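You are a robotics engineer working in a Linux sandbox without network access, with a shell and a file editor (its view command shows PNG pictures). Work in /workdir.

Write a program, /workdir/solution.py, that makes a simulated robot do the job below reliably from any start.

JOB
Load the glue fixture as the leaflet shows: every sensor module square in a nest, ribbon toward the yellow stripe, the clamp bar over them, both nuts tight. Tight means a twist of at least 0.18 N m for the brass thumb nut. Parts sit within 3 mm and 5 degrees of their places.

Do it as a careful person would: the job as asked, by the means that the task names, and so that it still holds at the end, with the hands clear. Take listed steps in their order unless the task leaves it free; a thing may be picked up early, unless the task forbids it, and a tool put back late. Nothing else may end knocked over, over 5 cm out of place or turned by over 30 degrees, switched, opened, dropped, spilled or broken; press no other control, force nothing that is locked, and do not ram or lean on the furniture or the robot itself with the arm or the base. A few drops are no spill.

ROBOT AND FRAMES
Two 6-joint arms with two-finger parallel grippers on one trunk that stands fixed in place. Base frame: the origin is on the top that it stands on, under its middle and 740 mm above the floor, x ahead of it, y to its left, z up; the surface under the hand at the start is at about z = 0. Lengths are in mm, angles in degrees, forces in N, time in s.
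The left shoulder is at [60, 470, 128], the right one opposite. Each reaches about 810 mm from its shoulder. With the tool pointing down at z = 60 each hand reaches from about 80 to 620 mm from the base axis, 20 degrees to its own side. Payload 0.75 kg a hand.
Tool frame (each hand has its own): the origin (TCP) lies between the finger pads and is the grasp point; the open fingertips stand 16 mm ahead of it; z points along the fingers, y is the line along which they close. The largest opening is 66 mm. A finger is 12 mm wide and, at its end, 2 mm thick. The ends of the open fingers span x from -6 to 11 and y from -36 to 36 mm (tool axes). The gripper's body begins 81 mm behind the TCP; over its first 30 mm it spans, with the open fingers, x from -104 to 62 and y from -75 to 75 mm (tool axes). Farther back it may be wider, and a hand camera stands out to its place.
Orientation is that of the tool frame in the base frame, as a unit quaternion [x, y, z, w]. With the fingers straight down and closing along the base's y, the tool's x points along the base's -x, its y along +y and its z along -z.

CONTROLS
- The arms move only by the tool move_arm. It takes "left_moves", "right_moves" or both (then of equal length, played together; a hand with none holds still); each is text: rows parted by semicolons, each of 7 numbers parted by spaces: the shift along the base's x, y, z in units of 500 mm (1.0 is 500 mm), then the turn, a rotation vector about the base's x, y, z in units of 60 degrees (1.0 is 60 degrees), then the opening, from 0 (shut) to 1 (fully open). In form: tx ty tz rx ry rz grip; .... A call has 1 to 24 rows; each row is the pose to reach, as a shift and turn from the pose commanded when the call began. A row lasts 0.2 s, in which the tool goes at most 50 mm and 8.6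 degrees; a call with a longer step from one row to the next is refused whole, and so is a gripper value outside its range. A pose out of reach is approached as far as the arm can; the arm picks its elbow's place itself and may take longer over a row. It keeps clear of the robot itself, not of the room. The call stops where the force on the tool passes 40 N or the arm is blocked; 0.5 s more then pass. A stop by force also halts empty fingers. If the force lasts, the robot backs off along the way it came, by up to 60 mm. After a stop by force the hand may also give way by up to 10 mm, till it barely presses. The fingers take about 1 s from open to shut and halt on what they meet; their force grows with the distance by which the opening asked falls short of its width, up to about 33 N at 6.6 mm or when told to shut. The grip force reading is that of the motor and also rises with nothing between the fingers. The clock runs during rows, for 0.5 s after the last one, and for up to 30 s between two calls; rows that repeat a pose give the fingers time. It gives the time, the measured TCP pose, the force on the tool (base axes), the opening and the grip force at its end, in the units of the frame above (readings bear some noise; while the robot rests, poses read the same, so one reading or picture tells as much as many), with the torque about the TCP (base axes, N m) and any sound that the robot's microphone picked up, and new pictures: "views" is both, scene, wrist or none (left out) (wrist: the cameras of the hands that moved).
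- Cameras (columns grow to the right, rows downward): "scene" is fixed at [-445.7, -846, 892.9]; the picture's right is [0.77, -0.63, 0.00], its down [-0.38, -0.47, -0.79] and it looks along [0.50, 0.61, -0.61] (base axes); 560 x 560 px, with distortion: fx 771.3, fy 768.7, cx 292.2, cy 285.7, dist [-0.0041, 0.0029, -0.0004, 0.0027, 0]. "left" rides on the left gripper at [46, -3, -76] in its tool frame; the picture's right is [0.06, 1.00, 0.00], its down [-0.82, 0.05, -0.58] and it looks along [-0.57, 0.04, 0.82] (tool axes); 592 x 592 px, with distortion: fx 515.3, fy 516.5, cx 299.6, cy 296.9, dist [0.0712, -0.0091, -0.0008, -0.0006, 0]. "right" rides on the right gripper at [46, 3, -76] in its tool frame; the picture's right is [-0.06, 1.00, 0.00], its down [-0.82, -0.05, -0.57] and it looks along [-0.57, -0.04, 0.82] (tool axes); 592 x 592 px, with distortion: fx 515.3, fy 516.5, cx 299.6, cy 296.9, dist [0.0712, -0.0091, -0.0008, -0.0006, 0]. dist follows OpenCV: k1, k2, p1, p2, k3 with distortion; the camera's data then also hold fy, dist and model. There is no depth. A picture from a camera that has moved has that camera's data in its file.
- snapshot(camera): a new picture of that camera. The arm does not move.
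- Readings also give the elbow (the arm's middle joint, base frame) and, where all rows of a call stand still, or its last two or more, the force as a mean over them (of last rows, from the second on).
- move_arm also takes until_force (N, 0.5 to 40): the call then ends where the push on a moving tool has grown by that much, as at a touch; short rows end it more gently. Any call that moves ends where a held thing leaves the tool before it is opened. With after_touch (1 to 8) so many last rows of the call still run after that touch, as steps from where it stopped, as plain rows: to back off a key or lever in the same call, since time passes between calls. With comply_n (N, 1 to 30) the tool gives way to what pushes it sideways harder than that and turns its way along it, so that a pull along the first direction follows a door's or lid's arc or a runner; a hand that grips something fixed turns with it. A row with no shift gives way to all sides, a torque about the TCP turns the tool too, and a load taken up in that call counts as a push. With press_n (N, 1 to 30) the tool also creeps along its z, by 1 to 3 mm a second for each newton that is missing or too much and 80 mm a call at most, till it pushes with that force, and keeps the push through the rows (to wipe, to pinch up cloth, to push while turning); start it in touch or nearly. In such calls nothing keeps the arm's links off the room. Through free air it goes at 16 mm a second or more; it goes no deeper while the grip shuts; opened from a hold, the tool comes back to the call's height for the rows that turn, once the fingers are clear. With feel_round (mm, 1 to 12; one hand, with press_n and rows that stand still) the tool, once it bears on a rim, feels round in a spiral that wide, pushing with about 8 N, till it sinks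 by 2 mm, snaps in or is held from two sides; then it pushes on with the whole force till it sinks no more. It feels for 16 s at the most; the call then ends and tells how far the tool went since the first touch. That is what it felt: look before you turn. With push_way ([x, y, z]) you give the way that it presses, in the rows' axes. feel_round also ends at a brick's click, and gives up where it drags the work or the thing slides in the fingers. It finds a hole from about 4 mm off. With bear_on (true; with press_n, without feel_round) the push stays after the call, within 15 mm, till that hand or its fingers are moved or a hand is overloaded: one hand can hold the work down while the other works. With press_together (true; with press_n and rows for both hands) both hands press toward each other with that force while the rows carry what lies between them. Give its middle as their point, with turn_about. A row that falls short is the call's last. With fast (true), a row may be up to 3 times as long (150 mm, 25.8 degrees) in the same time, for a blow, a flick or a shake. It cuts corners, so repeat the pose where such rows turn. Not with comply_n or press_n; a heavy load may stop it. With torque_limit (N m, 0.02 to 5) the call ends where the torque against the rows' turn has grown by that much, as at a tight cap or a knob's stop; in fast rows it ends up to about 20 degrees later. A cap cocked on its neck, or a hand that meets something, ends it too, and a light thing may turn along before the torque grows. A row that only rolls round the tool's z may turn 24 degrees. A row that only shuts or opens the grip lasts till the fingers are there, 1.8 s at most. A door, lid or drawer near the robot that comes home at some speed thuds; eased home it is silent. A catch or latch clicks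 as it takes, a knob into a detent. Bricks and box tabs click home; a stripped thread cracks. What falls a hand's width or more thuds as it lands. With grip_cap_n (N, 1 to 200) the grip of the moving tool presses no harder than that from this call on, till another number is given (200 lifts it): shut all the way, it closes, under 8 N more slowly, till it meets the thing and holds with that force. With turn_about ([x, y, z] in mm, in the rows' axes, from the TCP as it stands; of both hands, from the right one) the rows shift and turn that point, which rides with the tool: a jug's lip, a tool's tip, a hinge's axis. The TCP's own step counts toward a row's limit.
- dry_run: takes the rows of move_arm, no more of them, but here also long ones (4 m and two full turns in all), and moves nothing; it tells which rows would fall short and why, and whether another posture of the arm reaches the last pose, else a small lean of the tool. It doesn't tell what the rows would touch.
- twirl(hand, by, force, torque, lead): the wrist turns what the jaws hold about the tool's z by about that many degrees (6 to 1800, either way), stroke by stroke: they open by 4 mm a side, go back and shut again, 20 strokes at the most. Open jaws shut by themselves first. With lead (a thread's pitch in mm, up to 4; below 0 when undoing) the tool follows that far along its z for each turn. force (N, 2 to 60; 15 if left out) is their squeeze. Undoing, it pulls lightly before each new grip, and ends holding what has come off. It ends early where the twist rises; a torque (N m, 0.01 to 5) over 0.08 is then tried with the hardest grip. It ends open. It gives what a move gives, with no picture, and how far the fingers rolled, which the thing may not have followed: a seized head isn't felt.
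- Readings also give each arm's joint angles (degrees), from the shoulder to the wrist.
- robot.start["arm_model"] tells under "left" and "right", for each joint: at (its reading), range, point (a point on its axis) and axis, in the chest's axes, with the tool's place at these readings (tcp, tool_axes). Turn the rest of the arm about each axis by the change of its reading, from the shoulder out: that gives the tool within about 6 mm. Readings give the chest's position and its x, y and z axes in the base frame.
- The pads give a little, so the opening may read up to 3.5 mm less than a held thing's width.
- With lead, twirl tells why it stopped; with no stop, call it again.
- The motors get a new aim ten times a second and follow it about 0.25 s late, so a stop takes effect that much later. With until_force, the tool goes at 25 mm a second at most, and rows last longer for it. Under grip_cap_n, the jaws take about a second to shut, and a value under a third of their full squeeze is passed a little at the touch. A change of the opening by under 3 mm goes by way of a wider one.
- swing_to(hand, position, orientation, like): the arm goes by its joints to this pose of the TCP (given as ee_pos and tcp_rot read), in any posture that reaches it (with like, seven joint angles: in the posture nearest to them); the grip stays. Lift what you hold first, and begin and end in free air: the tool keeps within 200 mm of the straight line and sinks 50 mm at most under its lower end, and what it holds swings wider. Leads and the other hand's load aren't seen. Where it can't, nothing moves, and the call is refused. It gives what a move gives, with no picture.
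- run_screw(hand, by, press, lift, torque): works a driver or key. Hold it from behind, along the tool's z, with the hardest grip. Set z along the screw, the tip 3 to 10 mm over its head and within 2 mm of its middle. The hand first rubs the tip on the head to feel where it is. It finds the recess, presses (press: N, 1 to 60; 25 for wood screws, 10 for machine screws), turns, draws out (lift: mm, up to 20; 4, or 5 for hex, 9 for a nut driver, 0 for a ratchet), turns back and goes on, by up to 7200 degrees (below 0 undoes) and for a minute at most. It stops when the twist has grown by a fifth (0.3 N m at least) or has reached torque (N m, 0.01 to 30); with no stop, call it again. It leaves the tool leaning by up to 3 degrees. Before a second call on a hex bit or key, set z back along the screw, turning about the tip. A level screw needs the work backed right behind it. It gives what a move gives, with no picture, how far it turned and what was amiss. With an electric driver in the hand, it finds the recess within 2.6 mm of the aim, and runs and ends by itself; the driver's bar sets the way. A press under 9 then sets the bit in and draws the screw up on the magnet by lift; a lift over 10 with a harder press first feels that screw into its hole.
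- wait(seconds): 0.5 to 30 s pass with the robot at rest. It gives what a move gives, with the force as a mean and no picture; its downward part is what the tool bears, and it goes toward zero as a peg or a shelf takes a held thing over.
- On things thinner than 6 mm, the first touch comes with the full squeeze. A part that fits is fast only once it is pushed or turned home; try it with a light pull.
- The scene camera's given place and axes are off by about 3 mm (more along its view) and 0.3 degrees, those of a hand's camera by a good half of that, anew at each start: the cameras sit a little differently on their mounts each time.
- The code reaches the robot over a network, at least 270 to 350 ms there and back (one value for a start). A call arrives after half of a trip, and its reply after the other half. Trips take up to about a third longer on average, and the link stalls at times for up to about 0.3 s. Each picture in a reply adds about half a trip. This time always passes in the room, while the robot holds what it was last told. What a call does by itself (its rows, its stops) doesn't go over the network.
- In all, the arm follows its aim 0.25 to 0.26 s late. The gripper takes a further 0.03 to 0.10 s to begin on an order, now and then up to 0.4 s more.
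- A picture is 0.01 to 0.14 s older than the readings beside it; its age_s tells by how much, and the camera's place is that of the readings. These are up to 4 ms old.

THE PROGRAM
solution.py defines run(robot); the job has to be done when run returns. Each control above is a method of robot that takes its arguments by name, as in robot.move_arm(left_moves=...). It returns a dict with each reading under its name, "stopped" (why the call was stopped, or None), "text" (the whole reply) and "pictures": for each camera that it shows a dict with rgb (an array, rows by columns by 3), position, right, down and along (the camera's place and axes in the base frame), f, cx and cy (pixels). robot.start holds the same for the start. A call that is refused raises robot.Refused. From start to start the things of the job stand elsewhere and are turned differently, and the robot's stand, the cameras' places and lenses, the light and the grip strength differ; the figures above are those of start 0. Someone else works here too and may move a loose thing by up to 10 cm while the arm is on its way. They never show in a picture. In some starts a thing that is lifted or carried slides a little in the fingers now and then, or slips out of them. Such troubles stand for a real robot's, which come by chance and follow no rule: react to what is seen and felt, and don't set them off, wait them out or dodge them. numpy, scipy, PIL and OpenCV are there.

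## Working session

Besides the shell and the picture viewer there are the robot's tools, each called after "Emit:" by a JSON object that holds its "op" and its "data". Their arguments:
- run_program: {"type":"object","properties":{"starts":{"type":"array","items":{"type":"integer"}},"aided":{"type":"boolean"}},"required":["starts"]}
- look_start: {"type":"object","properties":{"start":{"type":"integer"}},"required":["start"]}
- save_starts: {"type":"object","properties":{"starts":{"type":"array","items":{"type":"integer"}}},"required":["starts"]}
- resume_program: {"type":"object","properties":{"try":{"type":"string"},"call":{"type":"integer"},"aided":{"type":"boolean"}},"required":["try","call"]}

Start 0 reads:
time_s: 0.0
left_ee_pos: [302.9, 182.1, 250.4]
left_tcp_rot: [0.003, 1.0, 0.006, -0.005]
left_wrist_force: [0.5, 0.8, 0.3]
left_moment: [0.07, 0.01, 0.0]
left_width: 65.9
left_grasp_force: 0.0
left_joint angles: [49.9, 4.1, 0.0, 80.6, 0.0, 96.2, 49.6]
left_elbow: [112.7, 406.7, 424.0]
right_ee_pos: [345.7, -72.7, 224.5]
right_tcp_rot: [-0.002, 1.0, -0.007, -0.005]
right_wrist_force: [0.3, 0.7, 1.2]
right_moment: [-0.04, 0.01, 0.02]
right_width: 65.9
right_grasp_force: 0.0
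right_joint angles: [54.3, 29.7, 0.0, 47.8, 0.1, 103.6, 54.1]
right_elbow: [176.9, -305.0, 359.9]
chest position: [0.1, 0.1, 128.0]
chest axes: [[1.0, -0.0002, 0.0], [0.0002, 1.0, 0.0], [0.0, 0.0, 1.0]]
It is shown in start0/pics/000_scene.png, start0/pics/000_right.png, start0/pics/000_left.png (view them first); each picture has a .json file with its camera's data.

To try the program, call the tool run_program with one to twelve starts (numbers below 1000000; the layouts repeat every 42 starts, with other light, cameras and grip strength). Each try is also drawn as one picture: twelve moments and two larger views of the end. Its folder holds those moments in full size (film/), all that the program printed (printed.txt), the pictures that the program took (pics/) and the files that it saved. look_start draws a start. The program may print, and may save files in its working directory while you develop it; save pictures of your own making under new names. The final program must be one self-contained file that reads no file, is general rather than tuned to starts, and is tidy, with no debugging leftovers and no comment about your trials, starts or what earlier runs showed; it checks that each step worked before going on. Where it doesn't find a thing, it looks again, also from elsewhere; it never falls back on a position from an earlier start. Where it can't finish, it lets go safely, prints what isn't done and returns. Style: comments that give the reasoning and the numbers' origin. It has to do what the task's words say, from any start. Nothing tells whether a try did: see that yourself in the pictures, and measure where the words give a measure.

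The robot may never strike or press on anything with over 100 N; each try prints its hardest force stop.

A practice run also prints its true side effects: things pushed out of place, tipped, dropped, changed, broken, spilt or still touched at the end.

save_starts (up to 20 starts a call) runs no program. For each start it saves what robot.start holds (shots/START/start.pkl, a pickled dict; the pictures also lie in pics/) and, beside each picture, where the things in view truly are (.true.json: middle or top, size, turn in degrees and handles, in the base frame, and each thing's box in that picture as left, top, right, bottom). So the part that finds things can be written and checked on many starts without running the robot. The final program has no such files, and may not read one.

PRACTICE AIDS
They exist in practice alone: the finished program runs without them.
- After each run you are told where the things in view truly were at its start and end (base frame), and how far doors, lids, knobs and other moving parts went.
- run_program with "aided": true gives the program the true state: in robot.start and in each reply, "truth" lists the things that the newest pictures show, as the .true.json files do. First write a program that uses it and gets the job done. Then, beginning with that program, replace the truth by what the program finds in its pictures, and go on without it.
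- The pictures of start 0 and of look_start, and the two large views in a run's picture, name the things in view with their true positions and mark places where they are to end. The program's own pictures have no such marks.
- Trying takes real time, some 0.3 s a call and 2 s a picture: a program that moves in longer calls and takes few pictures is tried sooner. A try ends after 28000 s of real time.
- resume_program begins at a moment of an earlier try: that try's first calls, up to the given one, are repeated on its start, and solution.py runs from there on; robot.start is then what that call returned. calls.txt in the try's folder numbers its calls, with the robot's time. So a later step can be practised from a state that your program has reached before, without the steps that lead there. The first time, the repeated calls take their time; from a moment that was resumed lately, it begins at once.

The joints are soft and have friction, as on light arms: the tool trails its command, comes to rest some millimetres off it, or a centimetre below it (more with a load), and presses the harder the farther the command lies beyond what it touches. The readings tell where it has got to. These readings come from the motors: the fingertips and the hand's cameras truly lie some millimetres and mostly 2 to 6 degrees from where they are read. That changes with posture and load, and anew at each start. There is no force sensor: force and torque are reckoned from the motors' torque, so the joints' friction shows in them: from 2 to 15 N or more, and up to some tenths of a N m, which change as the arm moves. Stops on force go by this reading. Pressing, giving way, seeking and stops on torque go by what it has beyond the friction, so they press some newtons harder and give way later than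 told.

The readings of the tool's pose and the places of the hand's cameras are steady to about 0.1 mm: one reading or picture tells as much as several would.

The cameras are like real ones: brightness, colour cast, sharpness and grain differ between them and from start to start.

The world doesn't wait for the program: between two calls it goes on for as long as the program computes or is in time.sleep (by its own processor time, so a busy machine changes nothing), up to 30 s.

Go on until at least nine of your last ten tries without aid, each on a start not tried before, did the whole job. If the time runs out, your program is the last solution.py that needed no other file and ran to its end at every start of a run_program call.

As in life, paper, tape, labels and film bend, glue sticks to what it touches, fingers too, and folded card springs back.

```bash
cd /workdir; ls -laR . | head -50; cat start0/pics/*.json; nproc; python3 -c "import cv2, numpy, scipy; print(cv2.__version__, numpy.__version__, scipy.__version__)"
```

```text
.:
total 16
drwxr-xr-x  4 agent agent 4096 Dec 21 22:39 .
drwxr-xr-x 22 root  root  4096 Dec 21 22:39 ..
drwxr-xr-x  2 agent agent 4096 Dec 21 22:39 pics
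drwxr-xr-x  3 agent agent 4096 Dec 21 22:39 start0

./pics:
total 8
drwxr-xr-x 2 agent agent 4096 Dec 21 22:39 .
drwxr-xr-x 4 agent agent 4096 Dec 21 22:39 ..

./start0:
total 12
drwxr-xr-x 3 agent agent 4096 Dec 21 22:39 .
drwxr-xr-x 4 agent agent 4096 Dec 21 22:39 ..
drwxr-xr-x 2 agent agent 4096 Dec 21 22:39 pics

./start0/pics:
total 1124
drwxr-xr-x 2 agent agent   4096 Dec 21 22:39 .
drwxr-xr-x 3 agent agent   4096 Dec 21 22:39 ..
-rw-r--r-- 1 agent agent    274 Jan  1  1970 000_left.json
-rw-r--r-- 1 agent agent 367740 Jan  1  1970 000_left.png
-rw-r--r-- 1 agent agent    275 Jan  1  1970 000_right.json
-rw-r--r-- 1 agent agent 369625 Jan  1  1970 000_right.png
-rw-r--r-- 1 agent agent    276 Jan  1  1970 000_scene.json
-rw-r--r-- 1 agent agent 388122 Jan  1  1970 000_scene.png
{"position": [257.2, 178.8, 327.9], "right": [-0.0539, 0.9985, 0.0134], "down": [0.8224, 0.0368, 0.5677], "along": [0.5664, 0.0416, -0.823], "f": 515.3, "cx": 299.6, "cy": 296.9, "fy": 516.5, "dist": [0.0712, -0.0091, -0.0008, -0.0006, 0], "model": "radial", "age_s": 0.039}{"position": [300.1, -68.4, 301.2], "right": [0.058, 0.9982, -0.0151], "down": [0.8231, -0.0392, 0.5664], "along": [0.5649, -0.0453, -0.824], "f": 515.3, "cx": 299.6, "cy": 296.9, "fy": 516.5, "dist": [0.0712, -0.0091, -0.0008, -0.0006, 0], "model": "radial", "age_s": 0.035}{"position": [-445.7, -846.0, 892.9], "right": [0.7737, -0.6335, 0.0], "down": [-0.3845, -0.4696, -0.7948], "along": [0.5035, 0.6149, -0.6069], "f": 771.3, "cx": 292.2, "cy": 285.7, "fy": 768.7, "dist": [-0.0041, 0.0029, -0.0004, 0.0027, 0], "model": "radial", "age_s": 0.022}2
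4.12.0 2.3.5 1.16.1
```

View /workdir/start0/pics/000_scene.png

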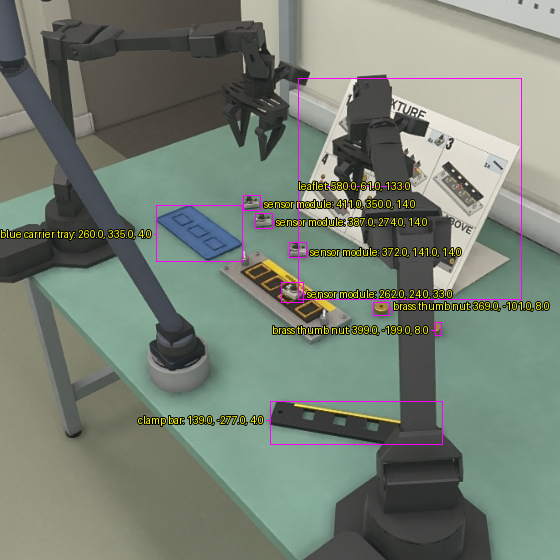

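View /workdir/start0/pics/000_right.png

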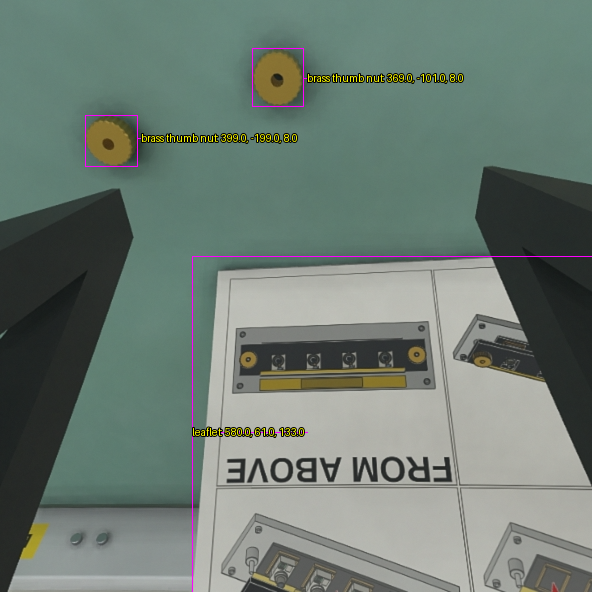

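View /workdir/start0/pics/000_left.png

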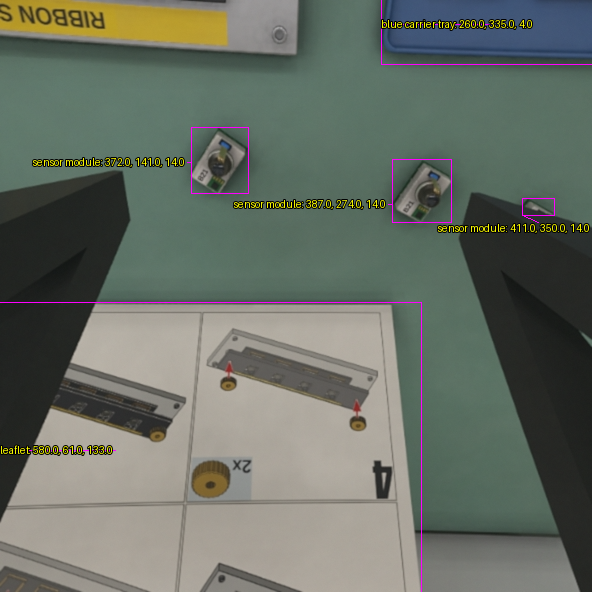

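Emit:
{"op": "save_starts", "data": {"starts": [0,1,2,3,4,5,6,7,8,9,10,11,12,13,14,15,16,17,18,19]}}

```text
shots/0: start.pkl, pics/000_scene.true.json, pics/000_right.true.json, pics/000_left.true.json
shots/1: start.pkl, pics/000_scene.true.json, pics/000_right.true.json, pics/000_left.true.json
shots/2: start.pkl, pics/000_scene.true.json, pics/000_right.true.json, pics/000_left.true.json
shots/3: start.pkl, pics/000_scene.true.json, pics/000_right.true.json, pics/000_left.true.json
shots/4: start.pkl, pics/000_scene.true.json, pics/000_right.true.json, pics/000_left.true.json
shots/5: start.pkl, pics/000_scene.true.json, pics/000_right.true.json, pics/000_left.true.json
shots/6: start.pkl, pics/000_scene.true.json, pics/000_right.true.json, pics/000_left.true.json
shots/7: start.pkl, pics/000_scene.true.json, pics/000_right.true.json, pics/000_left.true.json
shots/8: start.pkl, pics/000_scene.true.json, pics/000_right.true.json, pics/000_left.true.json
shots/9: start.pkl, pics/000_scene.true.json, pics/000_right.true.json, pics/000_left.true.json
shots/10: start.pkl, pics/000_scene.true.json, pics/000_right.true.json, pics/000_left.true.json
shots/11: start.pkl, pics/000_scene.true.json, pics/000_right.true.json, pics/000_left.true.json
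shots/12: start.pkl, pics/000_scene.true.json, pics/000_right.true.json, pics/000_left.true.json
shots/13: start.pkl, pics/000_scene.true.json, pics/000_right.true.json, pics/000_left.true.json
shots/14: start.pkl, pics/000_scene.true.json, pics/000_right.true.json, pics/000_left.true.json
shots/15: start.pkl, pics/000_scene.true.json, pics/000_right.true.json, pics/000_left.true.json
shots/16: start.pkl, pics/000_scene.true.json, pics/000_right.true.json, pics/000_left.true.json
shots/17: start.pkl, pics/000_scene.true.json, pics/000_right.true.json, pics/000_left.true.json
shots/18: start.pkl, pics/000_scene.true.json, pics/000_right.true.json, pics/000_left.true.json
shots/19: start.pkl, pics/000_scene.true.json, pics/000_right.true.json, pics/000_left.true.json
```

Emit:
{"op": "look_start", "data": {"start": 1}}

```text
time_s: 0.0
left_ee_pos: [358.2, 317.1, 288.0]
left_tcp_rot: [0.001, 1.0, 0.003, -0.006]
left_wrist_force: [0.4, -0.4, -1.2]
left_moment: [0.06, 0.04, -0.01]
left_width: 66.3
left_grasp_force: 0.0
left_joint angles: [27.1, -3.1, 0.0, 82.1, 0.0, 101.8, 27.0]
left_elbow: [96.4, 452.3, 431.5]
right_ee_pos: [344.0, -80.0, 224.7]
right_tcp_rot: [-0.001, 1.0, -0.007, -0.005]
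right_wrist_force: [-0.5, 1.4, 0.3]
right_moment: [-0.05, 0.03, 0.0]
right_width: 65.9
right_grasp_force: 0.1
right_joint angles: [53.9, 27.6, 0.0, 51.3, 0.0, 102.1, 53.8]
right_elbow: [173.2, -315.2, 366.3]
chest position: [0.1, 0.1, 127.9]
chest axes: [[1.0, -0.0002, 0.0], [0.0002, 1.0, 0.0], [0.0, 0.0, 1.0]]
pictures: runs/002_start1/pics/000_scene.png, runs/002_start1/pics/000_right.png, runs/002_start1/pics/000_left.png
```

Emit:
{"op": "save_starts", "data": {"starts": [20,21,22,23,24,25,26,27,28,29,30,31,32,33,34,35,36,37,38,39]}}

```text
shots/20: start.pkl, pics/000_scene.true.json, pics/000_right.true.json, pics/000_left.true.json
shots/21: start.pkl, pics/000_scene.true.json, pics/000_right.true.json, pics/000_left.true.json
shots/22: start.pkl, pics/000_scene.true.json, pics/000_right.true.json, pics/000_left.true.json
shots/23: start.pkl, pics/000_scene.true.json, pics/000_right.true.json, pics/000_left.true.json
shots/24: start.pkl, pics/000_scene.true.json, pics/000_right.true.json, pics/000_left.true.json
shots/25: start.pkl, pics/000_scene.true.json, pics/000_right.true.json, pics/000_left.true.json
shots/26: start.pkl, pics/000_scene.true.json, pics/000_right.true.json, pics/000_left.true.json
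shots/27: start.pkl, pics/000_scene.true.json, pics/000_right.true.json, pics/000_left.true.json
shots/28: start.pkl, pics/000_scene.true.json, pics/000_right.true.json, pics/000_left.true.json
shots/29: start.pkl, pics/000_scene.true.json, pics/000_right.true.json, pics/000_left.true.json
shots/30: start.pkl, pics/000_scene.true.json, pics/000_right.true.json, pics/000_left.true.json
shots/31: start.pkl, pics/000_scene.true.json, pics/000_right.true.json, pics/000_left.true.json
shots/32: start.pkl, pics/000_scene.true.json, pics/000_right.true.json, pics/000_left.true.json
shots/33: start.pkl, pics/000_scene.true.json, pics/000_right.true.json, pics/000_left.true.json
shots/34: start.pkl, pics/000_scene.true.json, pics/000_right.true.json, pics/000_left.true.json
shots/35: start.pkl, pics/000_scene.true.json, pics/000_right.true.json, pics/000_left.true.json
shots/36: start.pkl, pics/000_scene.true.json, pics/000_right.true.json, pics/000_left.true.json
shots/37: start.pkl, pics/000_scene.true.json, pics/000_right.true.json, pics/000_left.true.json
shots/38: start.pkl, pics/000_scene.true.json, pics/000_right.true.json, pics/000_left.true.json
shots/39: start.pkl, pics/000_scene.true.json, pics/000_right.true.json, pics/000_left.true.json
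```

```bash
cd /workdir; cat shots/0/pics/000_scene.true.json; echo; cat shots/1/pics/000_scene.true.json; echo; python3 -c "
import pickle
d=pickle.load(open('shots/0/start.pkl','rb'))
for k,v in d.items():
    if k=='pictures':
        for c,p in v.items(): print(c,{a:(b if a!='rgb' else b.shape) for a,b in p.items()})
    else: print(k,repr(v))
"
```

```text
{"time_s": 0.0, "things": [{"name": "sensor module", "centre": [411.0, 350.0, 14.0], "size": [34.0, 22.0, 27.0], "yaw": 154.0, "tilt": 0, "foot_top_z": [0.0, 27.0], "box": [243, 195, 260, 210]}, {"name": "sensor module", "centre": [387.0, 274.0, 14.0], "size": [34.0, 22.0, 27.0], "yaw": 154.0, "tilt": 0, "foot_top_z": [0.0, 27.0], "box": [255, 213, 272, 228]}, {"name": "sensor module", "centre": [372.0, 141.0, 14.0], "size": [34.0, 22.0, 27.0], "yaw": 147.0, "tilt": 0, "foot_top_z": [0.0, 27.0], "box": [289, 242, 306, 257]}, {"name": "sensor module", "centre": [262.0, 24.0, 33.0], "size": [34.0, 22.0, 27.0], "yaw": -81.0, "tilt": 0, "foot_top_z": [20.0, 47.0], "box": [281, 282, 303, 302]}, {"name": "clamp bar", "centre": [139.0, -277.0, 4.0], "size": [260.0, 46.0, 8.0], "yaw": -52.0, "tilt": 0, "foot_top_z": [0.0, 8.0], "box": [270, 401, 442, 444]}, {"name": "brass thumb nut", "centre": [399.0, -199.0, 8.0], "size": [26.0, 26.0, 15.0], "yaw": -47.0, "tilt": 0, "foot_top_z": [0.0, 15.0], "box": [435, 322, 441, 335]}, {"name": "brass thumb nut", "centre": [369.0, -101.0, 8.0], "size": [26.0, 26.0, 15.0], "yaw": 11.0, "tilt": 0, "foot_top_z": [0.0, 15.0], "box": [373, 302, 389, 315]}, {"name": "blue carrier tray", "centre": [260.0, 335.0, 4.0], "size": [200.0, 90.0, 8.0], "yaw": -90.0, "tilt": 0, "foot_top_z": [0.0, 8.0], "box": [156, 205, 242, 261]}, {"name": "leaflet", "centre": [580.0, 61.0, 133.0], "size": [420.0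, 193.0, 265.0], "yaw": -88.0, "tilt": 0, "foot_top_z": [0.0, 265.0], "box": [298, 78, 521, 299]}]}
{"time_s": 0.0, "things": [{"name": "sensor module", "centre": [408.0, 351.0, 14.0], "size": [34.0, 22.0, 27.0], "yaw": -130.0, "tilt": 0, "foot_top_z": [0.0, 27.0], "box": [277, 245, 286, 255]}, {"name": "sensor module", "centre": [174.0, 166.0, 14.0], "size": [34.0, 22.0, 27.0], "yaw": -152.0, "tilt": 0, "foot_top_z": [0.0, 27.0], "box": [238, 297, 252, 311]}, {"name": "sensor module", "centre": [85.0, 283.0, 14.0], "size": [34.0, 22.0, 27.0], "yaw": -159.0, "tilt": 0, "foot_top_z": [0.0, 27.0], "box": [192, 288, 201, 297]}, {"name": "sensor module", "centre": [260.0, 6.0, 33.0], "size": [34.0, 22.0, 27.0], "yaw": -82.0, "tilt": 10, "foot_top_z": [16.0, 49.0], "box": [301, 310, 317, 324]}, {"name": "clamp bar", "centre": [322.0, -333.0, 4.0], "size": [260.0, 46.0, 8.0], "yaw": -122.0, "tilt": 0, "foot_top_z": [0.0, 8.0], "box": [417, 353, 472, 454]}, {"name": "brass thumb nut", "centre": [153.0, -69.0, 8.0], "size": [26.0, 26.0, 15.0], "yaw": 136.0, "tilt": 0, "foot_top_z": [0.0, 15.0], "box": [285, 350, 296, 361]}, {"name": "brass thumb nut", "centre": [352.0, -17.0, 8.0], "size": [26.0, 26.0, 15.0], "yaw": -31.0, "tilt": 0, "foot_top_z": [0.0, 15.0], "box": [340, 309, 351, 318]}, {"name": "leaflet", "centre": [532.0, 80.0, 133.0], "size": [420.0, 193.0, 265.0], "yaw": -92.0, "tilt": 0, "foot_top_z": [0.0, 265.0], "box": [301, 161, 464, 319]}, {"name": "blue carrier tray", "centre": [260.0, 335.0, 4.0], "size": [200.0, 90.0, 8.0], "yaw": -90.0, "tilt": 0, "foot_top_z": [0.0, 8.0], "box": [213, 250, 273, 288]}]}
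stopped None
text 'time_s: 0.0\nleft_ee_pos: [302.9, 182.1, 250.4]\nleft_tcp_rot: [0.003, 1.0, 0.006, -0.005]\nleft_wrist_force: [0.5, 0.8, 0.3]\nleft_moment: [0.07, 0.01, 0.0]\nleft_width: 65.9\nleft_grasp_force: 0.0\nleft_joint angles: [49.9, 4.1, 0.0, 80.6, 0.0, 96.2, 49.6]\nleft_elbow: [112.7, 406.7, 424.0]\nright_ee_pos: [345.7, -72.7, 224.5]\nright_tcp_rot: [-0.002, 1.0, -0.007, -0.005]\nright_wrist_force: [0.3, 0.7, 1.2]\nright_moment: [-0.04, 0.01, 0.02]\nright_width: 65.9\nright_grasp_force: 0.0\nright_joint angles: [54.3, 29.7, 0.0, 47.8, 0.1, 103.6, 54.1]\nright_elbow: [176.9, -305.0, 359.9]\nchest position: [0.1, 0.1, 128.0]\nchest axes: [[1.0, -0.0002, 0.0], [0.0002, 1.0, 0.0], [0.0, 0.0, 1.0]]'
time_s 0.0
left_ee_pos [302.9, 182.1, 250.4]
left_tcp_rot [0.003, 1.0, 0.006, -0.005]
left_wrist_force [0.5, 0.8, 0.3]
left_moment [0.07, 0.01, 0.0]
left_width 65.9
left_grasp_force 0.0
left_joint angles [49.9, 4.1, 0.0, 80.6, 0.0, 96.2, 49.6]
left_elbow [112.7, 406.7, 424.0]
right_ee_pos [345.7, -72.7, 224.5]
right_tcp_rot [-0.002, 1.0, -0.007, -0.005]
right_wrist_force [0.3, 0.7, 1.2]
right_moment [-0.04, 0.01, 0.02]
right_width 65.9
right_grasp_force 0.0
right_joint angles [54.3, 29.7, 0.0, 47.8, 0.1, 103.6, 54.1]
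right_elbow [176.9, -305.0, 359.9]
chest position [0.1, 0.1, 128.0]
chest axes [[1.0, -0.0002, 0.0], [0.0002, 1.0, 0.0], [0.0, 0.0, 1.0]]
scene {'position': array([-445.7, -846. ,  892.9]), 'right': array([ 0.7737, -0.6335,  0.    ]), 'down': array([-0.3845, -0.4696, -0.7948]), 'along': array([ 0.5035,  0.6149, -0.6069]), 'f': 771.3, 'cx': 292.2, 'cy': 285.7, 'fy': 768.7, 'dist': array([-0.0041,  0.0029, -0.0004,  0.0027,  0.    ]), 'model': 'radial', 'age_s': 0.022, 'rgb': (560, 560, 3)}
right {'position': array([300.1, -68.4, 301.2]), 'right': array([ 0.058 ,  0.9982, -0.0151]), 'down': array([ 0.8231, -0.0392,  0.5664]), 'along': array([ 0.5649, -0.0453, -0.824 ]), 'f': 515.3, 'cx': 299.6, 'cy': 296.9, 'fy': 516.5, 'dist': array([ 0.0712, -0.0091, -0.0008, -0.0006,  0.    ]), 'model': 'radial', 'age_s': 0.035, 'rgb': (592, 592, 3)}
left {'position': array([257.2, 178.8, 327.9]), 'right': array([-0.0539,  0.9985,  0.0134]), 'down': array([0.8224, 0.0368, 0.5677]), 'along': array([ 0.5664,  0.0416, -0.823 ]), 'f': 515.3, 'cx': 299.6, 'cy': 296.9, 'fy': 516.5, 'dist': array([ 0.0712, -0.0091, -0.0008, -0.0006,  0.    ]), 'model': 'radial', 'age_s': 0.039, 'rgb': (592, 592, 3)}
arm_model {'left': {'at': [49.86, 4.14, 0.0, 80.65, -0.02, 96.17, 49.57], 'range': [[-175.0, 175.0], [-104.0, 70.0], [0.0, 0.0], [2.0, 178.0], [-175.0, 175.0], [-105.0, 126.0], [-175.0, 175.0]], 'point': [[60.0, 470.0, -48.0], [60.0, 470.0, 0.0], [60.0, 470.0, 0.0], [112.2, 408.0, 295.0], [240.6, 255.8, 313.1], [304.8, 179.7, 322.2], [303.7, 181.0, 217.5]], 'axis': [[0.0, 0.0, -1.0], [0.7645, 0.6447, 0.0], [0.0, 0.0, 0.0], [0.7645, 0.6447, 0.0], [-0.642, 0.7613, -0.0909], [0.7645, 0.6447, 0.0003], [0.0105, -0.0129, 0.9999]], 'slides': [False, False, False, False, False, False, False], 'tcp': [302.8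, 182.2, 122.5], 'tool_axes': [[-0.9999, 0.0042, 0.0098], [0.0043, 0.9999, 0.0129], [-0.0097, 0.0129, -0.9999]]}, 'right': {'at': [54.28, 29.71, 0.0, 47.79, 0.08, 103.58, 54.07], 'range': [[-175.0, 175.0], [-104.0, 70.0], [0.0, 0.0], [2.0, 178.0], [-175.0, 175.0], [-105.0, 126.0], [-175.0, 175.0]], 'point': [[60.0, -470.0, -48.0], [60.0, -470.0, 0.0], [60.0, -470.0, 0.0], [177.0, -307.3, 231.1], [291.0, -148.8, 274.4], [348.0, -69.5, 296.1], [346.7, -71.0, 191.3]], 'axis': [[0.0, 0.0, 1.0], [-0.8119, 0.5838, 0.0], [0.0, 0.0, 0.0], [-0.8119, 0.5838, 0.0], [0.5699, 0.7927, 0.2166], [-0.8121, 0.5835, 0.0013], [-0.012, -0.0144, -0.9998]], 'slides': [False, False, False, False, False, False, False], 'tcp': [345.6, -72.4, 96.4], 'tool_axes': [[-0.9999, -0.0032, 0.0113], [-0.0033, 0.9999, -0.0144], [-0.0112, -0.0144, -0.9998]]}}
```

View /workdir/runs/002_start1/pics/000_scene.png

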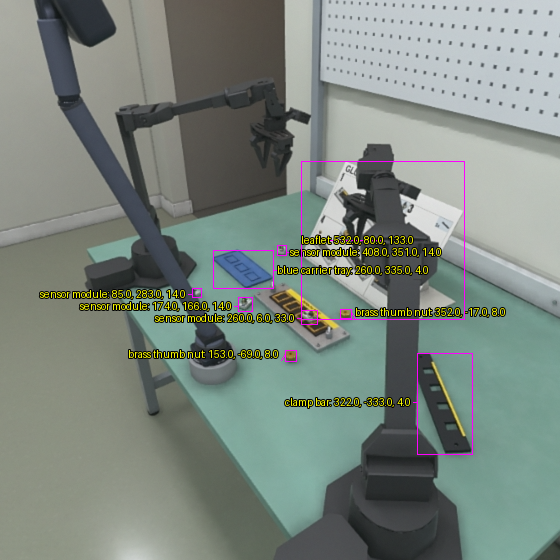

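Emit:
{"op": "save_starts", "data": {"starts": [40,41]}}

```text
shots/40: start.pkl, pics/000_scene.true.json, pics/000_right.true.json, pics/000_left.true.json
shots/41: start.pkl, pics/000_scene.true.json, pics/000_right.true.json, pics/000_left.true.json
```

```bash
cd /workdir; cat > stats.py <<'E'
import json,pickle,glob
import numpy as np
for s in range(42):
    th={}
    for c in ['scene','left','right']:
        for t in json.load(open(f'shots/{s}/pics/000_{c}.true.json'))['things']:
            th[(t['name'],tuple(t['centre']))]=t
    d=pickle.load(open(f'shots/{s}/start.pkl','rb'))
    print('==',s,'cam',d['pictures']['scene']['position'],d['pictures']['scene']['f'],d['pictures']['scene']['rgb'].shape,d['pictures']['left']['f'],d['pictures']['left']['rgb'].shape, d['arm_model']['left']['point'][1], d['chest position'])
    out={}
    for (n,c),t in sorted(th.items()):
        out.setdefault(n,[]).append('(%d,%d,%d y%d t%d)'%(*c,t['yaw'],t['tilt']))
    for n,v in out.items(): print('   ',n,' '.join(v))
E
python3 stats.py
```

```text
== 0 cam [-445.7 -846.   892.9] 771.3 (560, 560, 3) 515.3 (592, 592, 3) [60.0, 470.0, 0.0] [0.1, 0.1, 128.0]
    blue carrier tray (260,335,4 y-90 t0)
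    brass thumb nut (369,-101,8 y11 t0) (399,-199,8 y-47 t0)
    clamp bar (139,-277,4 y-52 t0)
    leaflet (580,61,133 y-88 t0)
    sensor module (262,24,33 y-81 t0) (372,141,14 y147 t0) (387,274,14 y154 t0) (411,350,14 y154 t0)
== 1 cam [-304.  -741.   713.3] 487.0 (560, 560, 3) 515.3 (592, 592, 3) [60.0, 470.0, 0.0] [0.1, 0.1, 127.9]
    blue carrier tray (260,335,4 y-90 t0)
    brass thumb nut (153,-69,8 y136 t0) (352,-17,8 y-31 t0)
    clamp bar (322,-333,4 y-122 t0)
    leaflet (532,80,133 y-92 t0)
    sensor module (85,283,14 y-159 t0) (174,166,14 y-152 t0) (260,6,33 y-82 t10) (408,351,14 y-130 t0)
== 2 cam [-143.9   79.5 1448.5] 771.3 (560, 560, 3) 515.3 (592, 592, 3) [60.0, 470.0, 0.0] [-0.1, 0.1, 127.9]
    blue carrier tray (260,235,4 y-90 t0)
    brass thumb nut (179,-239,8 y-40 t0) (439,-73,8 y-99 t0)
    clamp bar (353,-317,4 y-116 t0)
    leaflet (570,-10,133 y-90 t0)
    sensor module (262,-76,33 y-81 t0) (355,-114,14 y90 t0) (375,18,14 y-121 t0)
== 3 cam [-588.1 -655.2 1129.2] 687.4 (560, 560, 3) 515.3 (592, 592, 3) [60.0, 470.0, 0.0] [-0.1, -0.1, 128.1]
    blue carrier tray (210,385,4 y-90 t0)
    brass thumb nut (118,-96,8 y-93 t0) (372,-163,8 y0 t0)
    clamp bar (229,-323,4 y108 t0)
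    leaflet (495,200,133 y-97 t0)
    sensor module (70,246,14 y-90 t0) (210,83,32 y-80 t9) (304,150,14 y56 t0) (326,24,14 y54 t0)
== 4 cam [-236.1 -909.9 1202.1] 771.3 (560, 560, 3) 515.3 (592, 592, 3) [60.0, 470.0, 0.0] [0.1, 0.1, 128.1]
    blue carrier tray (260,235,4 y-90 t0)
    brass thumb nut (143,-255,8 y-77 t0) (293,-303,8 y-42 t0)
    clamp bar (237,-478,4 y-60 t0)
    leaflet (527,-8,133 y-87 t0)
    sensor module (149,121,14 y120 t0) (262,-76,33 y-81 t0) (369,217,14 y-47 t0) (378,343,14 y-103 t0)
== 5 cam [-118.4  535.9 1004.8] 718.0 (560, 560, 3) 515.3 (592, 592, 3) [60.0, 470.0, 0.0] [-0.0, 0.2, 128.0]
    blue carrier tray (260,135,4 y-90 t0)
    brass thumb nut (101,-301,8 y160 t0) (109,-207,8 y72 t0)
    clamp bar (385,-313,4 y90 t0)
    leaflet (539,-131,133 y-90 t0)
    sensor module (124,-22,14 y104 t0) (156,-149,14 y160 t0) (262,-176,33 y-81 t0) (337,260,14 y176 t0)
== 6 cam [-515.7  370.3  661.2] 452.7 (560, 560, 3) 515.3 (592, 592, 3) [60.0, 470.0, 0.0] [0.1, -0.2, 127.8]
    blue carrier tray (210,285,4 y-90 t0)
    brass thumb nut (179,-206,8 y105 t0) (318,-154,8 y-146 t0)
    clamp bar (79,-304,4 y-161 t0)
    leaflet (495,21,133 y-78 t0)
    sensor module (209,-19,33 y-78 t0) (304,292,14 y-99 t0) (313,54,14 y-69 t0) (315,207,14 y129 t0)
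== 7 cam [-198.6 -325.9  898.6] 613.8 (560, 560, 3) 515.3 (592, 592, 3) [60.0, 470.0, 0.0] [-0.1, 0.0, 128.1]
    blue carrier tray (260,335,4 y-90 t0)
    brass thumb nut (136,-114,8 y-10 t0) (355,-52,8 y9 t0)
    clamp bar (297,-258,4 y81 t0)
    leaflet (546,-61,133 y-97 t0)
    sensor module (103,150,14 y-99 t0) (262,24,33 y-81 t0) (343,71,14 y164 t0) (379,374,14 y126 t0)
== 8 cam [-730.3 -860.8 1236. ] 771.3 (560, 560, 3) 515.3 (592, 592, 3) [60.0, 470.0, 0.0] [0.0, 0.0, 128.1]
    blue carrier tray (210,385,4 y-90 t0)
    brass thumb nut (44,89,8 y133 t0) (166,-254,8 y-39 t0)
    clamp bar (278,-261,4 y-89 t0)
    leaflet (496,-37,133 y-109 t0)
    sensor module (54,243,14 y65 t0) (211,82,32 y-85 t9) (279,2,14 y158 t0) (367,269,14 y89 t0)
== 9 cam [-345.1 -417.5 1027.4] 608.8 (560, 560, 3) 515.3 (592, 592, 3) [60.0, 470.0, 0.0] [0.0, -0.0, 128.0]
    blue carrier tray (210,185,4 y-90 t0)
    brass thumb nut (87,-187,8 y112 t0) (218,-393,8 y174 t0)
    clamp bar (284,-415,4 y-86 t0)
    sensor module (90,61,14 y62 t0) (210,-99,33 y-82 t0) (292,-152,14 y47 t0) (305,5,14 y71 t0)
== 10 cam [-216.4  257.8  942.8] 708.1 (560, 560, 3) 515.3 (592, 592, 3) [60.0, 470.0, 0.0] [0.0, 0.1, 127.9]
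    blue carrier tray (185,262,4 y-70 t0)
    brass thumb nut (149,-119,8 y-54 t0) (232,-300,8 y-117 t0)
    clamp bar (307,-403,4 y-91 t0)
    leaflet (564,-44,133 y-82 t0)
    sensor module (262,-76,33 y-81 t0) (273,187,14 y-70 t0) (315,299,14 y41 t0) (396,126,14 y-32 t0)
== 11 cam [-274.5  771.5 1235.5] 771.3 (560, 560, 3) 515.3 (592, 592, 3) [60.0, 470.0, 0.0] [0.1, 0.2, 128.0]
    blue carrier tray (260,185,4 y-90 t0)
    brass thumb nut (149,-296,8 y-65 t0) (253,-286,8 y-105 t0)
    clamp bar (357,-409,4 y-14 t0)
    leaflet (529,-48,133 y-91 t0)
    sensor module (155,205,14 y-127 t0) (262,-126,33 y-81 t0) (352,5,14 y-11 t0) (404,216,14 y-114 t0)
== 12 cam [ -56.4 -367.9  993.8] 622.2 (560, 560, 3) 515.3 (592, 592, 3) [60.0, 470.0, 0.0] [0.0, 0.1, 128.0]
    blue carrier tray (260,435,4 y-90 t0)
    brass thumb nut (163,-186,8 y-161 t0) (200,-77,8 y-8 t0)
    clamp bar (409,-113,4 y-80 t0)
    leaflet (576,165,133 y-89 t0)
    sensor module (89,199,14 y179 t0) (155,174,14 y66 t0) (262,124,33 y-81 t0) (283,585,14 y-20 t0)
== 13 cam [-625.6 -835.5  828.3] 667.8 (560, 560, 3) 515.3 (592, 592, 3) [60.0, 470.0, 0.0] [0.2, 0.1, 127.9]
    blue carrier tray (210,385,4 y-90 t0)
    brass thumb nut (59,-129,8 y162 t0) (348,7,8 y-55 t0)
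    clamp bar (341,-221,4 y-74 t0)
    leaflet (520,113,133 y-93 t0)
    sensor module (59,278,14 y41 t0) (212,74,33 y-81 t0) (320,133,14 y3 t0) (349,424,14 y138 t0)
== 14 cam [-154.2 -504.1  997. ] 534.1 (560, 560, 3) 515.3 (592, 592, 3) [60.0, 470.0, 0.0] [-0.1, 0.1, 128.0]
    blue carrier tray (160,285,4 y-90 t0)
    brass thumb nut (75,-322,8 y-40 t0) (109,-193,8 y20 t0)
    clamp bar (250,-327,4 y-80 t0)
    leaflet (477,-60,133 y-90 t0)
    sensor module (68,181,14 y-178 t0) (162,-26,33 y-81 t0) (274,-42,14 y74 t0) (298,312,14 y-10 t0)
== 15 cam [-616.9  469.1  878. ] 771.3 (560, 560, 3) 515.3 (592, 592, 3) [60.0, 470.0, 0.0] [-0.1, -0.0, 128.0]
    blue carrier tray (260,335,4 y-90 t0)
    brass thumb nut (241,-372,8 y170 t0) (254,-182,8 y26 t0)
    clamp bar (372,-143,4 y76 t0)
    leaflet (584,57,133 y-81 t0)
    sensor module (147,-23,14 y156 t0) (262,24,33 y-81 t0) (352,182,14 y90 t0) (390,119,14 y-157 t0)
== 16 cam [-295.   645.6 1341.1] 742.3 (560, 560, 3) 515.3 (592, 592, 3) [60.0, 470.0, 0.0] [0.1, -0.0, 127.9]
    blue carrier tray (210,185,4 y-90 t0)
    brass thumb nut (131,-288,8 y84 t0) (295,-269,8 y173 t0)
    clamp bar (355,-443,4 y-127 t0)
    sensor module (69,160,14 y166 t0) (118,-36,14 y-180 t0) (212,-142,33 y-80 t11) (301,80,14 y-2 t0)
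== 17 cam [-592.7  513.7 1033.3] 638.5 (560, 560, 3) 515.3 (592, 592, 3) [60.0, 470.0, 0.0] [-0.0, 0.1, 127.9]
    blue carrier tray (260,335,4 y-90 t0)
    brass thumb nut (116,-317,8 y-61 t0) (408,-3,8 y143 t0)
    clamp bar (327,-221,4 y66 t0)
    leaflet (573,-1,133 y-80 t0)
    sensor module (135,121,14 y-130 t0) (142,195,14 y170 t0) (262,24,33 y-81 t0) (361,298,14 y-91 t0)
== 18 cam [  -26.8 -1030.7   744.8] 626.6 (560, 560, 3) 515.3 (592, 592, 3) [60.0, 470.0, 0.0] [-0.2, 0.0, 127.9]
    brass thumb nut (277,-324,8 y99 t0) (329,-59,8 y69 t0)
    clamp bar (350,-560,4 y-88 t0)
    leaflet (551,-251,133 y-90 t0)
    sensor module (134,-119,14 y178 t0) (262,-176,33 y-81 t0) (367,124,14 y32 t0) (394,-28,14 y48 t0)
== 19 cam [ -469.9 -1015.1   843.2] 712.2 (560, 560, 3) 515.3 (592, 592, 3) [60.0, 470.0, 0.0] [0.2, 0.1, 127.8]
    blue carrier tray (210,235,4 y-90 t0)
    brass thumb nut (360,-56,8 y-78 t0) (414,-433,8 y145 t0)
    clamp bar (112,-204,4 y112 t0)
    leaflet (506,-145,133 y-86 t0)
    sensor module (131,127,14 y-54 t0) (212,-76,33 y-81 t0) (308,170,14 y-140 t0) (317,114,14 y6 t0)
== 20 cam [-383.9 -738.6  726.8] 636.2 (560, 560, 3) 515.3 (592, 592, 3) [60.0, 470.0, 0.0] [0.2, 0.0, 127.9]
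    blue carrier tray (210,235,4 y-90 t0)
    brass thumb nut (57,-314,8 y164 t0) (167,-300,8 y167 t0)
    clamp bar (357,-367,4 y-46 t0)
    leaflet (469,2,133 y-82 t0)
    sensor module (212,-76,33 y-81 t0) (261,377,14 y-10 t0) (298,179,14 y172 t0) (400,270,14 y111 t0)
== 21 cam [-178.1  466.6  914. ] 584.5 (560, 560, 3) 515.3 (592, 592, 3) [60.0, 470.0, 0.0] [-0.2, -0.0, 127.9]
    blue carrier tray (210,285,4 y-90 t0)
    brass thumb nut (154,-238,8 y10 t0) (308,-252,8 y125 t0)
    clamp bar (261,-351,4 y-166 t0)
    leaflet (493,47,133 y-87 t0)
    sensor module (55,73,14 y175 t0) (76,273,14 y138 t0) (209,-33,33 y-83 t10) (323,49,14 y-78 t0)
== 22 cam [-234.4  544.9  918.4] 553.2 (560, 560, 3) 515.3 (592, 592, 3) [60.0, 470.0, 0.0] [0.0, -0.1, 128.0]
    blue carrier tray (210,285,4 y-90 t0)
    brass thumb nut (329,-16,8 y126 t0) (363,-312,8 y-108 t0)
    clamp bar (139,-212,4 y24 t0)
    leaflet (523,52,133 y-100 t0)
    sensor module (-3,345,14 y-110 t0) (73,51,14 y-123 t0) (210,-15,33 y-86 t11) (304,53,14 y43 t0)
== 23 cam [-265.4  800.3 1165.5] 708.7 (560, 560, 3) 515.3 (592, 592, 3) [60.0, 470.0, 0.0] [0.0, -0.2, 128.0]
    blue carrier tray (260,185,4 y-90 t0)
    brass thumb nut (159,-228,8 y12 t0) (449,-319,8 y-41 t0)
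    clamp bar (286,-422,4 y-108 t0)
    sensor module (155,77,14 y71 t0) (262,-126,33 y-81 t0) (352,-4,14 y57 t0) (354,178,14 y-15 t0)
== 24 cam [-297.2 -599.6  808.4] 643.7 (560, 560, 3) 515.3 (592, 592, 3) [60.0, 470.0, 0.0] [0.1, -0.0, 128.0]
    blue carrier tray (160,235,4 y-90 t0)
    brass thumb nut (-26,-299,8 y88 t0) (264,-86,8 y115 t0)
    clamp bar (201,-351,4 y-100 t0)
    leaflet (444,4,133 y-88 t0)
    sensor module (127,358,14 y-34 t0) (162,-76,33 y-81 t0) (257,102,14 y95 t0) (313,281,14 y123 t0)
== 25 cam [ -498.2 -1073.4   849.3] 771.3 (560, 560, 3) 515.3 (592, 592, 3) [60.0, 470.0, 0.0] [-0.1, -0.1, 128.2]
    blue carrier tray (210,185,4 y-90 t0)
    brass thumb nut (23,-287,8 y14 t0) (448,-449,8 y-76 t0)
    clamp bar (323,-257,4 y-87 t0)
    leaflet (498,-170,133 y-82 t0)
    sensor module (212,-126,33 y-81 t0) (319,130,14 y-14 t0) (321,1,14 y46 t0) (366,347,14 y-150 t0)
== 26 cam [-363.7  701.2 1483.7] 771.3 (560, 560, 3) 515.3 (592, 592, 3) [60.0, 470.0, 0.0] [-0.2, 0.0, 127.8]
    blue carrier tray (260,235,4 y-90 t0)
    brass thumb nut (51,-129,8 y-97 t0) (362,-306,8 y41 t0)
    clamp bar (244,-474,4 y-75 t0)
    leaflet (559,-138,133 y-91 t0)
    sensor module (186,102,14 y-57 t0) (259,-83,32 y-83 t10) (388,10,14 y155 t0) (390,121,14 y136 t0)
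== 27 cam [-283.5 -910.3  908. ] 771.3 (560, 560, 3) 515.3 (592, 592, 3) [60.0, 470.0, 0.0] [-0.1, 0.2, 128.1]
    blue carrier tray (210,385,4 y-90 t0)
    brass thumb nut (50,-168,8 y92 t0) (319,-47,8 y29 t0)
    clamp bar (318,-237,4 y88 t0)
    leaflet (493,50,133 y-84 t0)
    sensor module (211,540,14 y-87 t0) (212,74,33 y-81 t0) (311,312,14 y38 t0) (331,175,14 y-34 t0)
== 28 cam [-327.1 -522.3  824.7] 739.4 (560, 560, 3) 515.3 (592, 592, 3) [60.0, 470.0, 0.0] [0.0, 0.1, 127.9]
    blue carrier tray (110,285,4 y-90 t0)
    brass thumb nut (25,-276,8 y19 t0) (207,3,8 y-66 t0)
    clamp bar (215,-182,4 y90 t0)
    leaflet (402,44,133 y-100 t0)
    sensor module (112,-26,33 y-81 t0) (196,190,14 y133 t0) (200,124,14 y-42 t0) (263,316,14 y-37 t0)
== 29 cam [-150.6 -712.6 1231.9] 754.2 (560, 560, 3) 515.3 (592, 592, 3) [60.0, 470.0, 0.0] [-0.0, -0.1, 128.0]
    blue carrier tray (260,335,4 y-90 t0)
    brass thumb nut (97,-8,8 y-130 t0) (351,58,8 y-84 t0)
    clamp bar (243,-319,4 y51 t0)
    leaflet (564,59,133 y-76 t0)
    sensor module (94,169,14 y-47 t0) (261,30,33 y-84 t0) (335,115,14 y167 t0) (412,389,14 y-41 t0)
== 30 cam [-799.2  927.7  986.3] 771.3 (560, 560, 3) 515.3 (592, 592, 3) [60.0, 470.0, 0.0] [0.0, 0.1, 128.0]
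    blue carrier tray (379,268,4 y-77 t0)
    brass thumb nut (338,-8,8 y147 t0)
    clamp bar (163,-355,4 y-174 t0)
    leaflet (563,-79,133 y-88 t0)
    sensor module (260,-84,33 y-80 t10) (327,-215,14 y-106 t0) (327,210,14 y-57 t0) (389,-14,14 y68 t0)
== 31 cam [-656.1 -737.  1016. ] 680.7 (560, 560, 3) 515.3 (592, 592, 3) [60.0, 470.0, 0.0] [-0.1, 0.3, 128.0]
    blue carrier tray (263,322,4 y-67 t0)
    brass thumb nut (59,-137,8 y-113 t0) (164,-344,8 y10 t0)
    clamp bar (342,-312,4 y-137 t0)
    leaflet (491,31,133 y-92 t0)
    sensor module (102,247,14 y90 t0) (211,430,14 y-5 t0) (212,-26,33 y-81 t0) (345,-85,14 y60 t0)
== 32 cam [-283.6 -485.6  751.5] 522.2 (560, 560, 3) 515.3 (592, 592, 3) [60.0, 470.0, 0.0] [-0.2, 0.1, 128.1]
    blue carrier tray (210,285,4 y-90 t0)
    brass thumb nut (313,-268,8 y-25 t0) (345,-46,8 y-25 t0)
    clamp bar (104,-217,4 y9 t0)
    leaflet (500,-64,133 y-92 t0)
    sensor module (93,201,14 y-171 t0) (211,-15,33 y-84 t11) (328,34,14 y-74 t0) (360,109,14 y86 t0)
== 33 cam [-566.7 -791.   999.3] 672.7 (560, 560, 3) 515.3 (592, 592, 3) [60.0, 470.0, 0.0] [0.1, 0.2, 127.9]
    blue carrier tray (277,193,4 y-104 t0)
    brass thumb nut (114,-182,8 y62 t0) (336,-145,8 y-121 t0)
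    clamp bar (424,-409,4 y-174 t0)
    leaflet (505,-56,133 y-94 t0)
    sensor module (108,96,14 y-160 t0) (198,126,14 y79 t0) (212,-126,33 y-81 t0) (319,-65,14 y79 t0)
== 34 cam [-259.7 -468.6  829.8] 717.9 (560, 560, 3) 515.3 (592, 592, 3) [60.0, 470.0, 0.0] [-0.1, 0.0, 128.0]
    blue carrier tray (287,283,4 y-94 t0)
    brass thumb nut (381,38,8 y-158 t0) (413,-24,8 y-11 t0)
    clamp bar (183,-303,4 y-70 t0)
    leaflet (574,-68,133 y-93 t0)
    sensor module (89,201,14 y-12 t0) (227,329,14 y-117 t0) (262,-76,33 y-81 t0) (409,113,14 y117 t0)
== 35 cam [-329.7  489.9  740.8] 582.9 (560, 560, 3) 515.3 (592, 592, 3) [60.0, 470.0, 0.0] [0.0, -0.1, 128.0]
    blue carrier tray (260,335,4 y-90 t0)
    brass thumb nut (88,-49,8 y135 t0) (301,-194,8 y54 t0)
    clamp bar (372,-294,4 y-90 t0)
    leaflet (575,40,133 y-79 t0)
    sensor module (83,304,14 y148 t0) (140,265,14 y42 t0) (262,24,33 y-81 t0) (381,41,14 y154 t0)
== 36 cam [-355.8  616.5  890.2] 501.5 (560, 560, 3) 515.3 (592, 592, 3) [60.0, 470.0, 0.0] [0.1, -0.0, 128.1]
    blue carrier tray (260,435,4 y-90 t0)
    brass thumb nut (258,-182,8 y-172 t0) (334,-213,8 y-132 t0)
    clamp bar (98,-82,4 y92 t0)
    sensor module (150,581,14 y92 t0) (262,124,33 y-81 t0) (348,230,14 y-72 t0) (351,425,14 y-13 t0)
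== 37 cam [-386.6  809.4  998.2] 771.3 (560, 560, 3) 515.3 (592, 592, 3) [60.0, 470.0, 0.0] [-0.1, 0.1, 128.1]
    blue carrier tray (145,144,4 y-122 t0)
    brass thumb nut (200,-211,8 y155 t0) (244,-376,8 y86 t0)
    clamp bar (370,-262,4 y88 t0)
    leaflet (536,-17,133 y-91 t0)
    sensor module (69,299,14 y39 t0) (152,45,14 y-126 t0) (262,-76,33 y-81 t0) (385,236,14 y62 t0)
== 38 cam [-153.4  357.3  953.1] 501.1 (560, 560, 3) 515.3 (592, 592, 3) [60.0, 470.0, 0.0] [-0.1, -0.2, 128.0]
    blue carrier tray (260,335,4 y-90 t0)
    brass thumb nut (63,-175,8 y129 t0) (119,-126,8 y-164 t0)
    clamp bar (333,-339,4 y93 t0)
    leaflet (579,59,133 y-101 t0)
    sensor module (175,203,14 y-37 t0) (262,24,33 y-81 t0) (343,222,14 y-69 t0) (354,-37,14 y-166 t0)
== 39 cam [-186.3 -872.2 1226.4] 758.6 (560, 560, 3) 515.3 (592, 592, 3) [60.0, 470.0, 0.0] [0.2, -0.1, 127.9]
    blue carrier tray (260,235,4 y-90 t0)
    brass thumb nut (71,-178,8 y160 t0) (129,-152,8 y124 t0)
    clamp bar (282,-485,4 y147 t0)
    leaflet (572,-28,133 y-75 t0)
    sensor module (117,346,14 y-51 t0) (126,160,14 y-54 t0) (260,-69,33 y-76 t0) (382,57,14 y163 t0)
== 40 cam [ -69.1   73.7 1054.2] 541.8 (560, 560, 3) 515.3 (592, 592, 3) [60.0, 470.0, 0.0] [0.2, -0.2, 128.0]
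    blue carrier tray (260,335,4 y-90 t0)
    brass thumb nut (192,-122,8 y35 t0) (391,-61,8 y26 t0)
    clamp bar (305,-305,4 y-155 t0)
    leaflet (574,114,133 y-78 t0)
    sensor module (141,269,14 y-29 t0) (262,24,33 y-81 t0) (369,316,14 y-139 t0) (400,37,14 y152 t0)
== 41 cam [-383.3  443.6  829.3] 615.0 (560, 560, 3) 515.3 (592, 592, 3) [60.0, 470.0, 0.0] [-0.0, 0.1, 127.9]
    blue carrier tray (260,335,4 y-90 t0)
    brass thumb nut (185,-30,8 y69 t0) (418,23,8 y-102 t0)
    clamp bar (382,-299,4 y59 t0)
    leaflet (576,88,133 y-91 t0)
    sensor module (34,241,14 y26 t0) (260,25,33 y-83 t0) (361,104,14 y53 t0) (433,261,14 y29 t0)
```

```bash
cd /workdir; cat > montage.py <<'E'
import sys,cv2,pickle,numpy as np
def mont(ims,cols,path,labels=None):
    h=max(i.shape[0] for i in ims); w=max(i.shape[1] for i in ims)
    rows=(len(ims)+cols-1)//cols
    M=np.zeros((rows*h,cols*w,3),np.uint8)
    for k,i in enumerate(ims):
        r,c=divmod(k,cols); M[r*h:r*h+i.shape[0],c*w:c*w+i.shape[1]]=i
        if labels: cv2.putText(M,str(labels[k]),(c*w+4,r*h+20),0,0.6,(0,0,255),2)
    cv2.imwrite(path,M)
if __name__=='__main__':
    cam=sys.argv[1]; ss=[int(a) for a in sys.argv[2:]]
    mont([pickle.load(open(f'shots/{s}/start.pkl','rb'))['pictures'][cam]['rgb'][...,::-1] for s in ss],3,'m.png',ss)
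E
python3 montage.py scene 2 5 10 12 28 30 33 37 40
```

```text
(no output)
```

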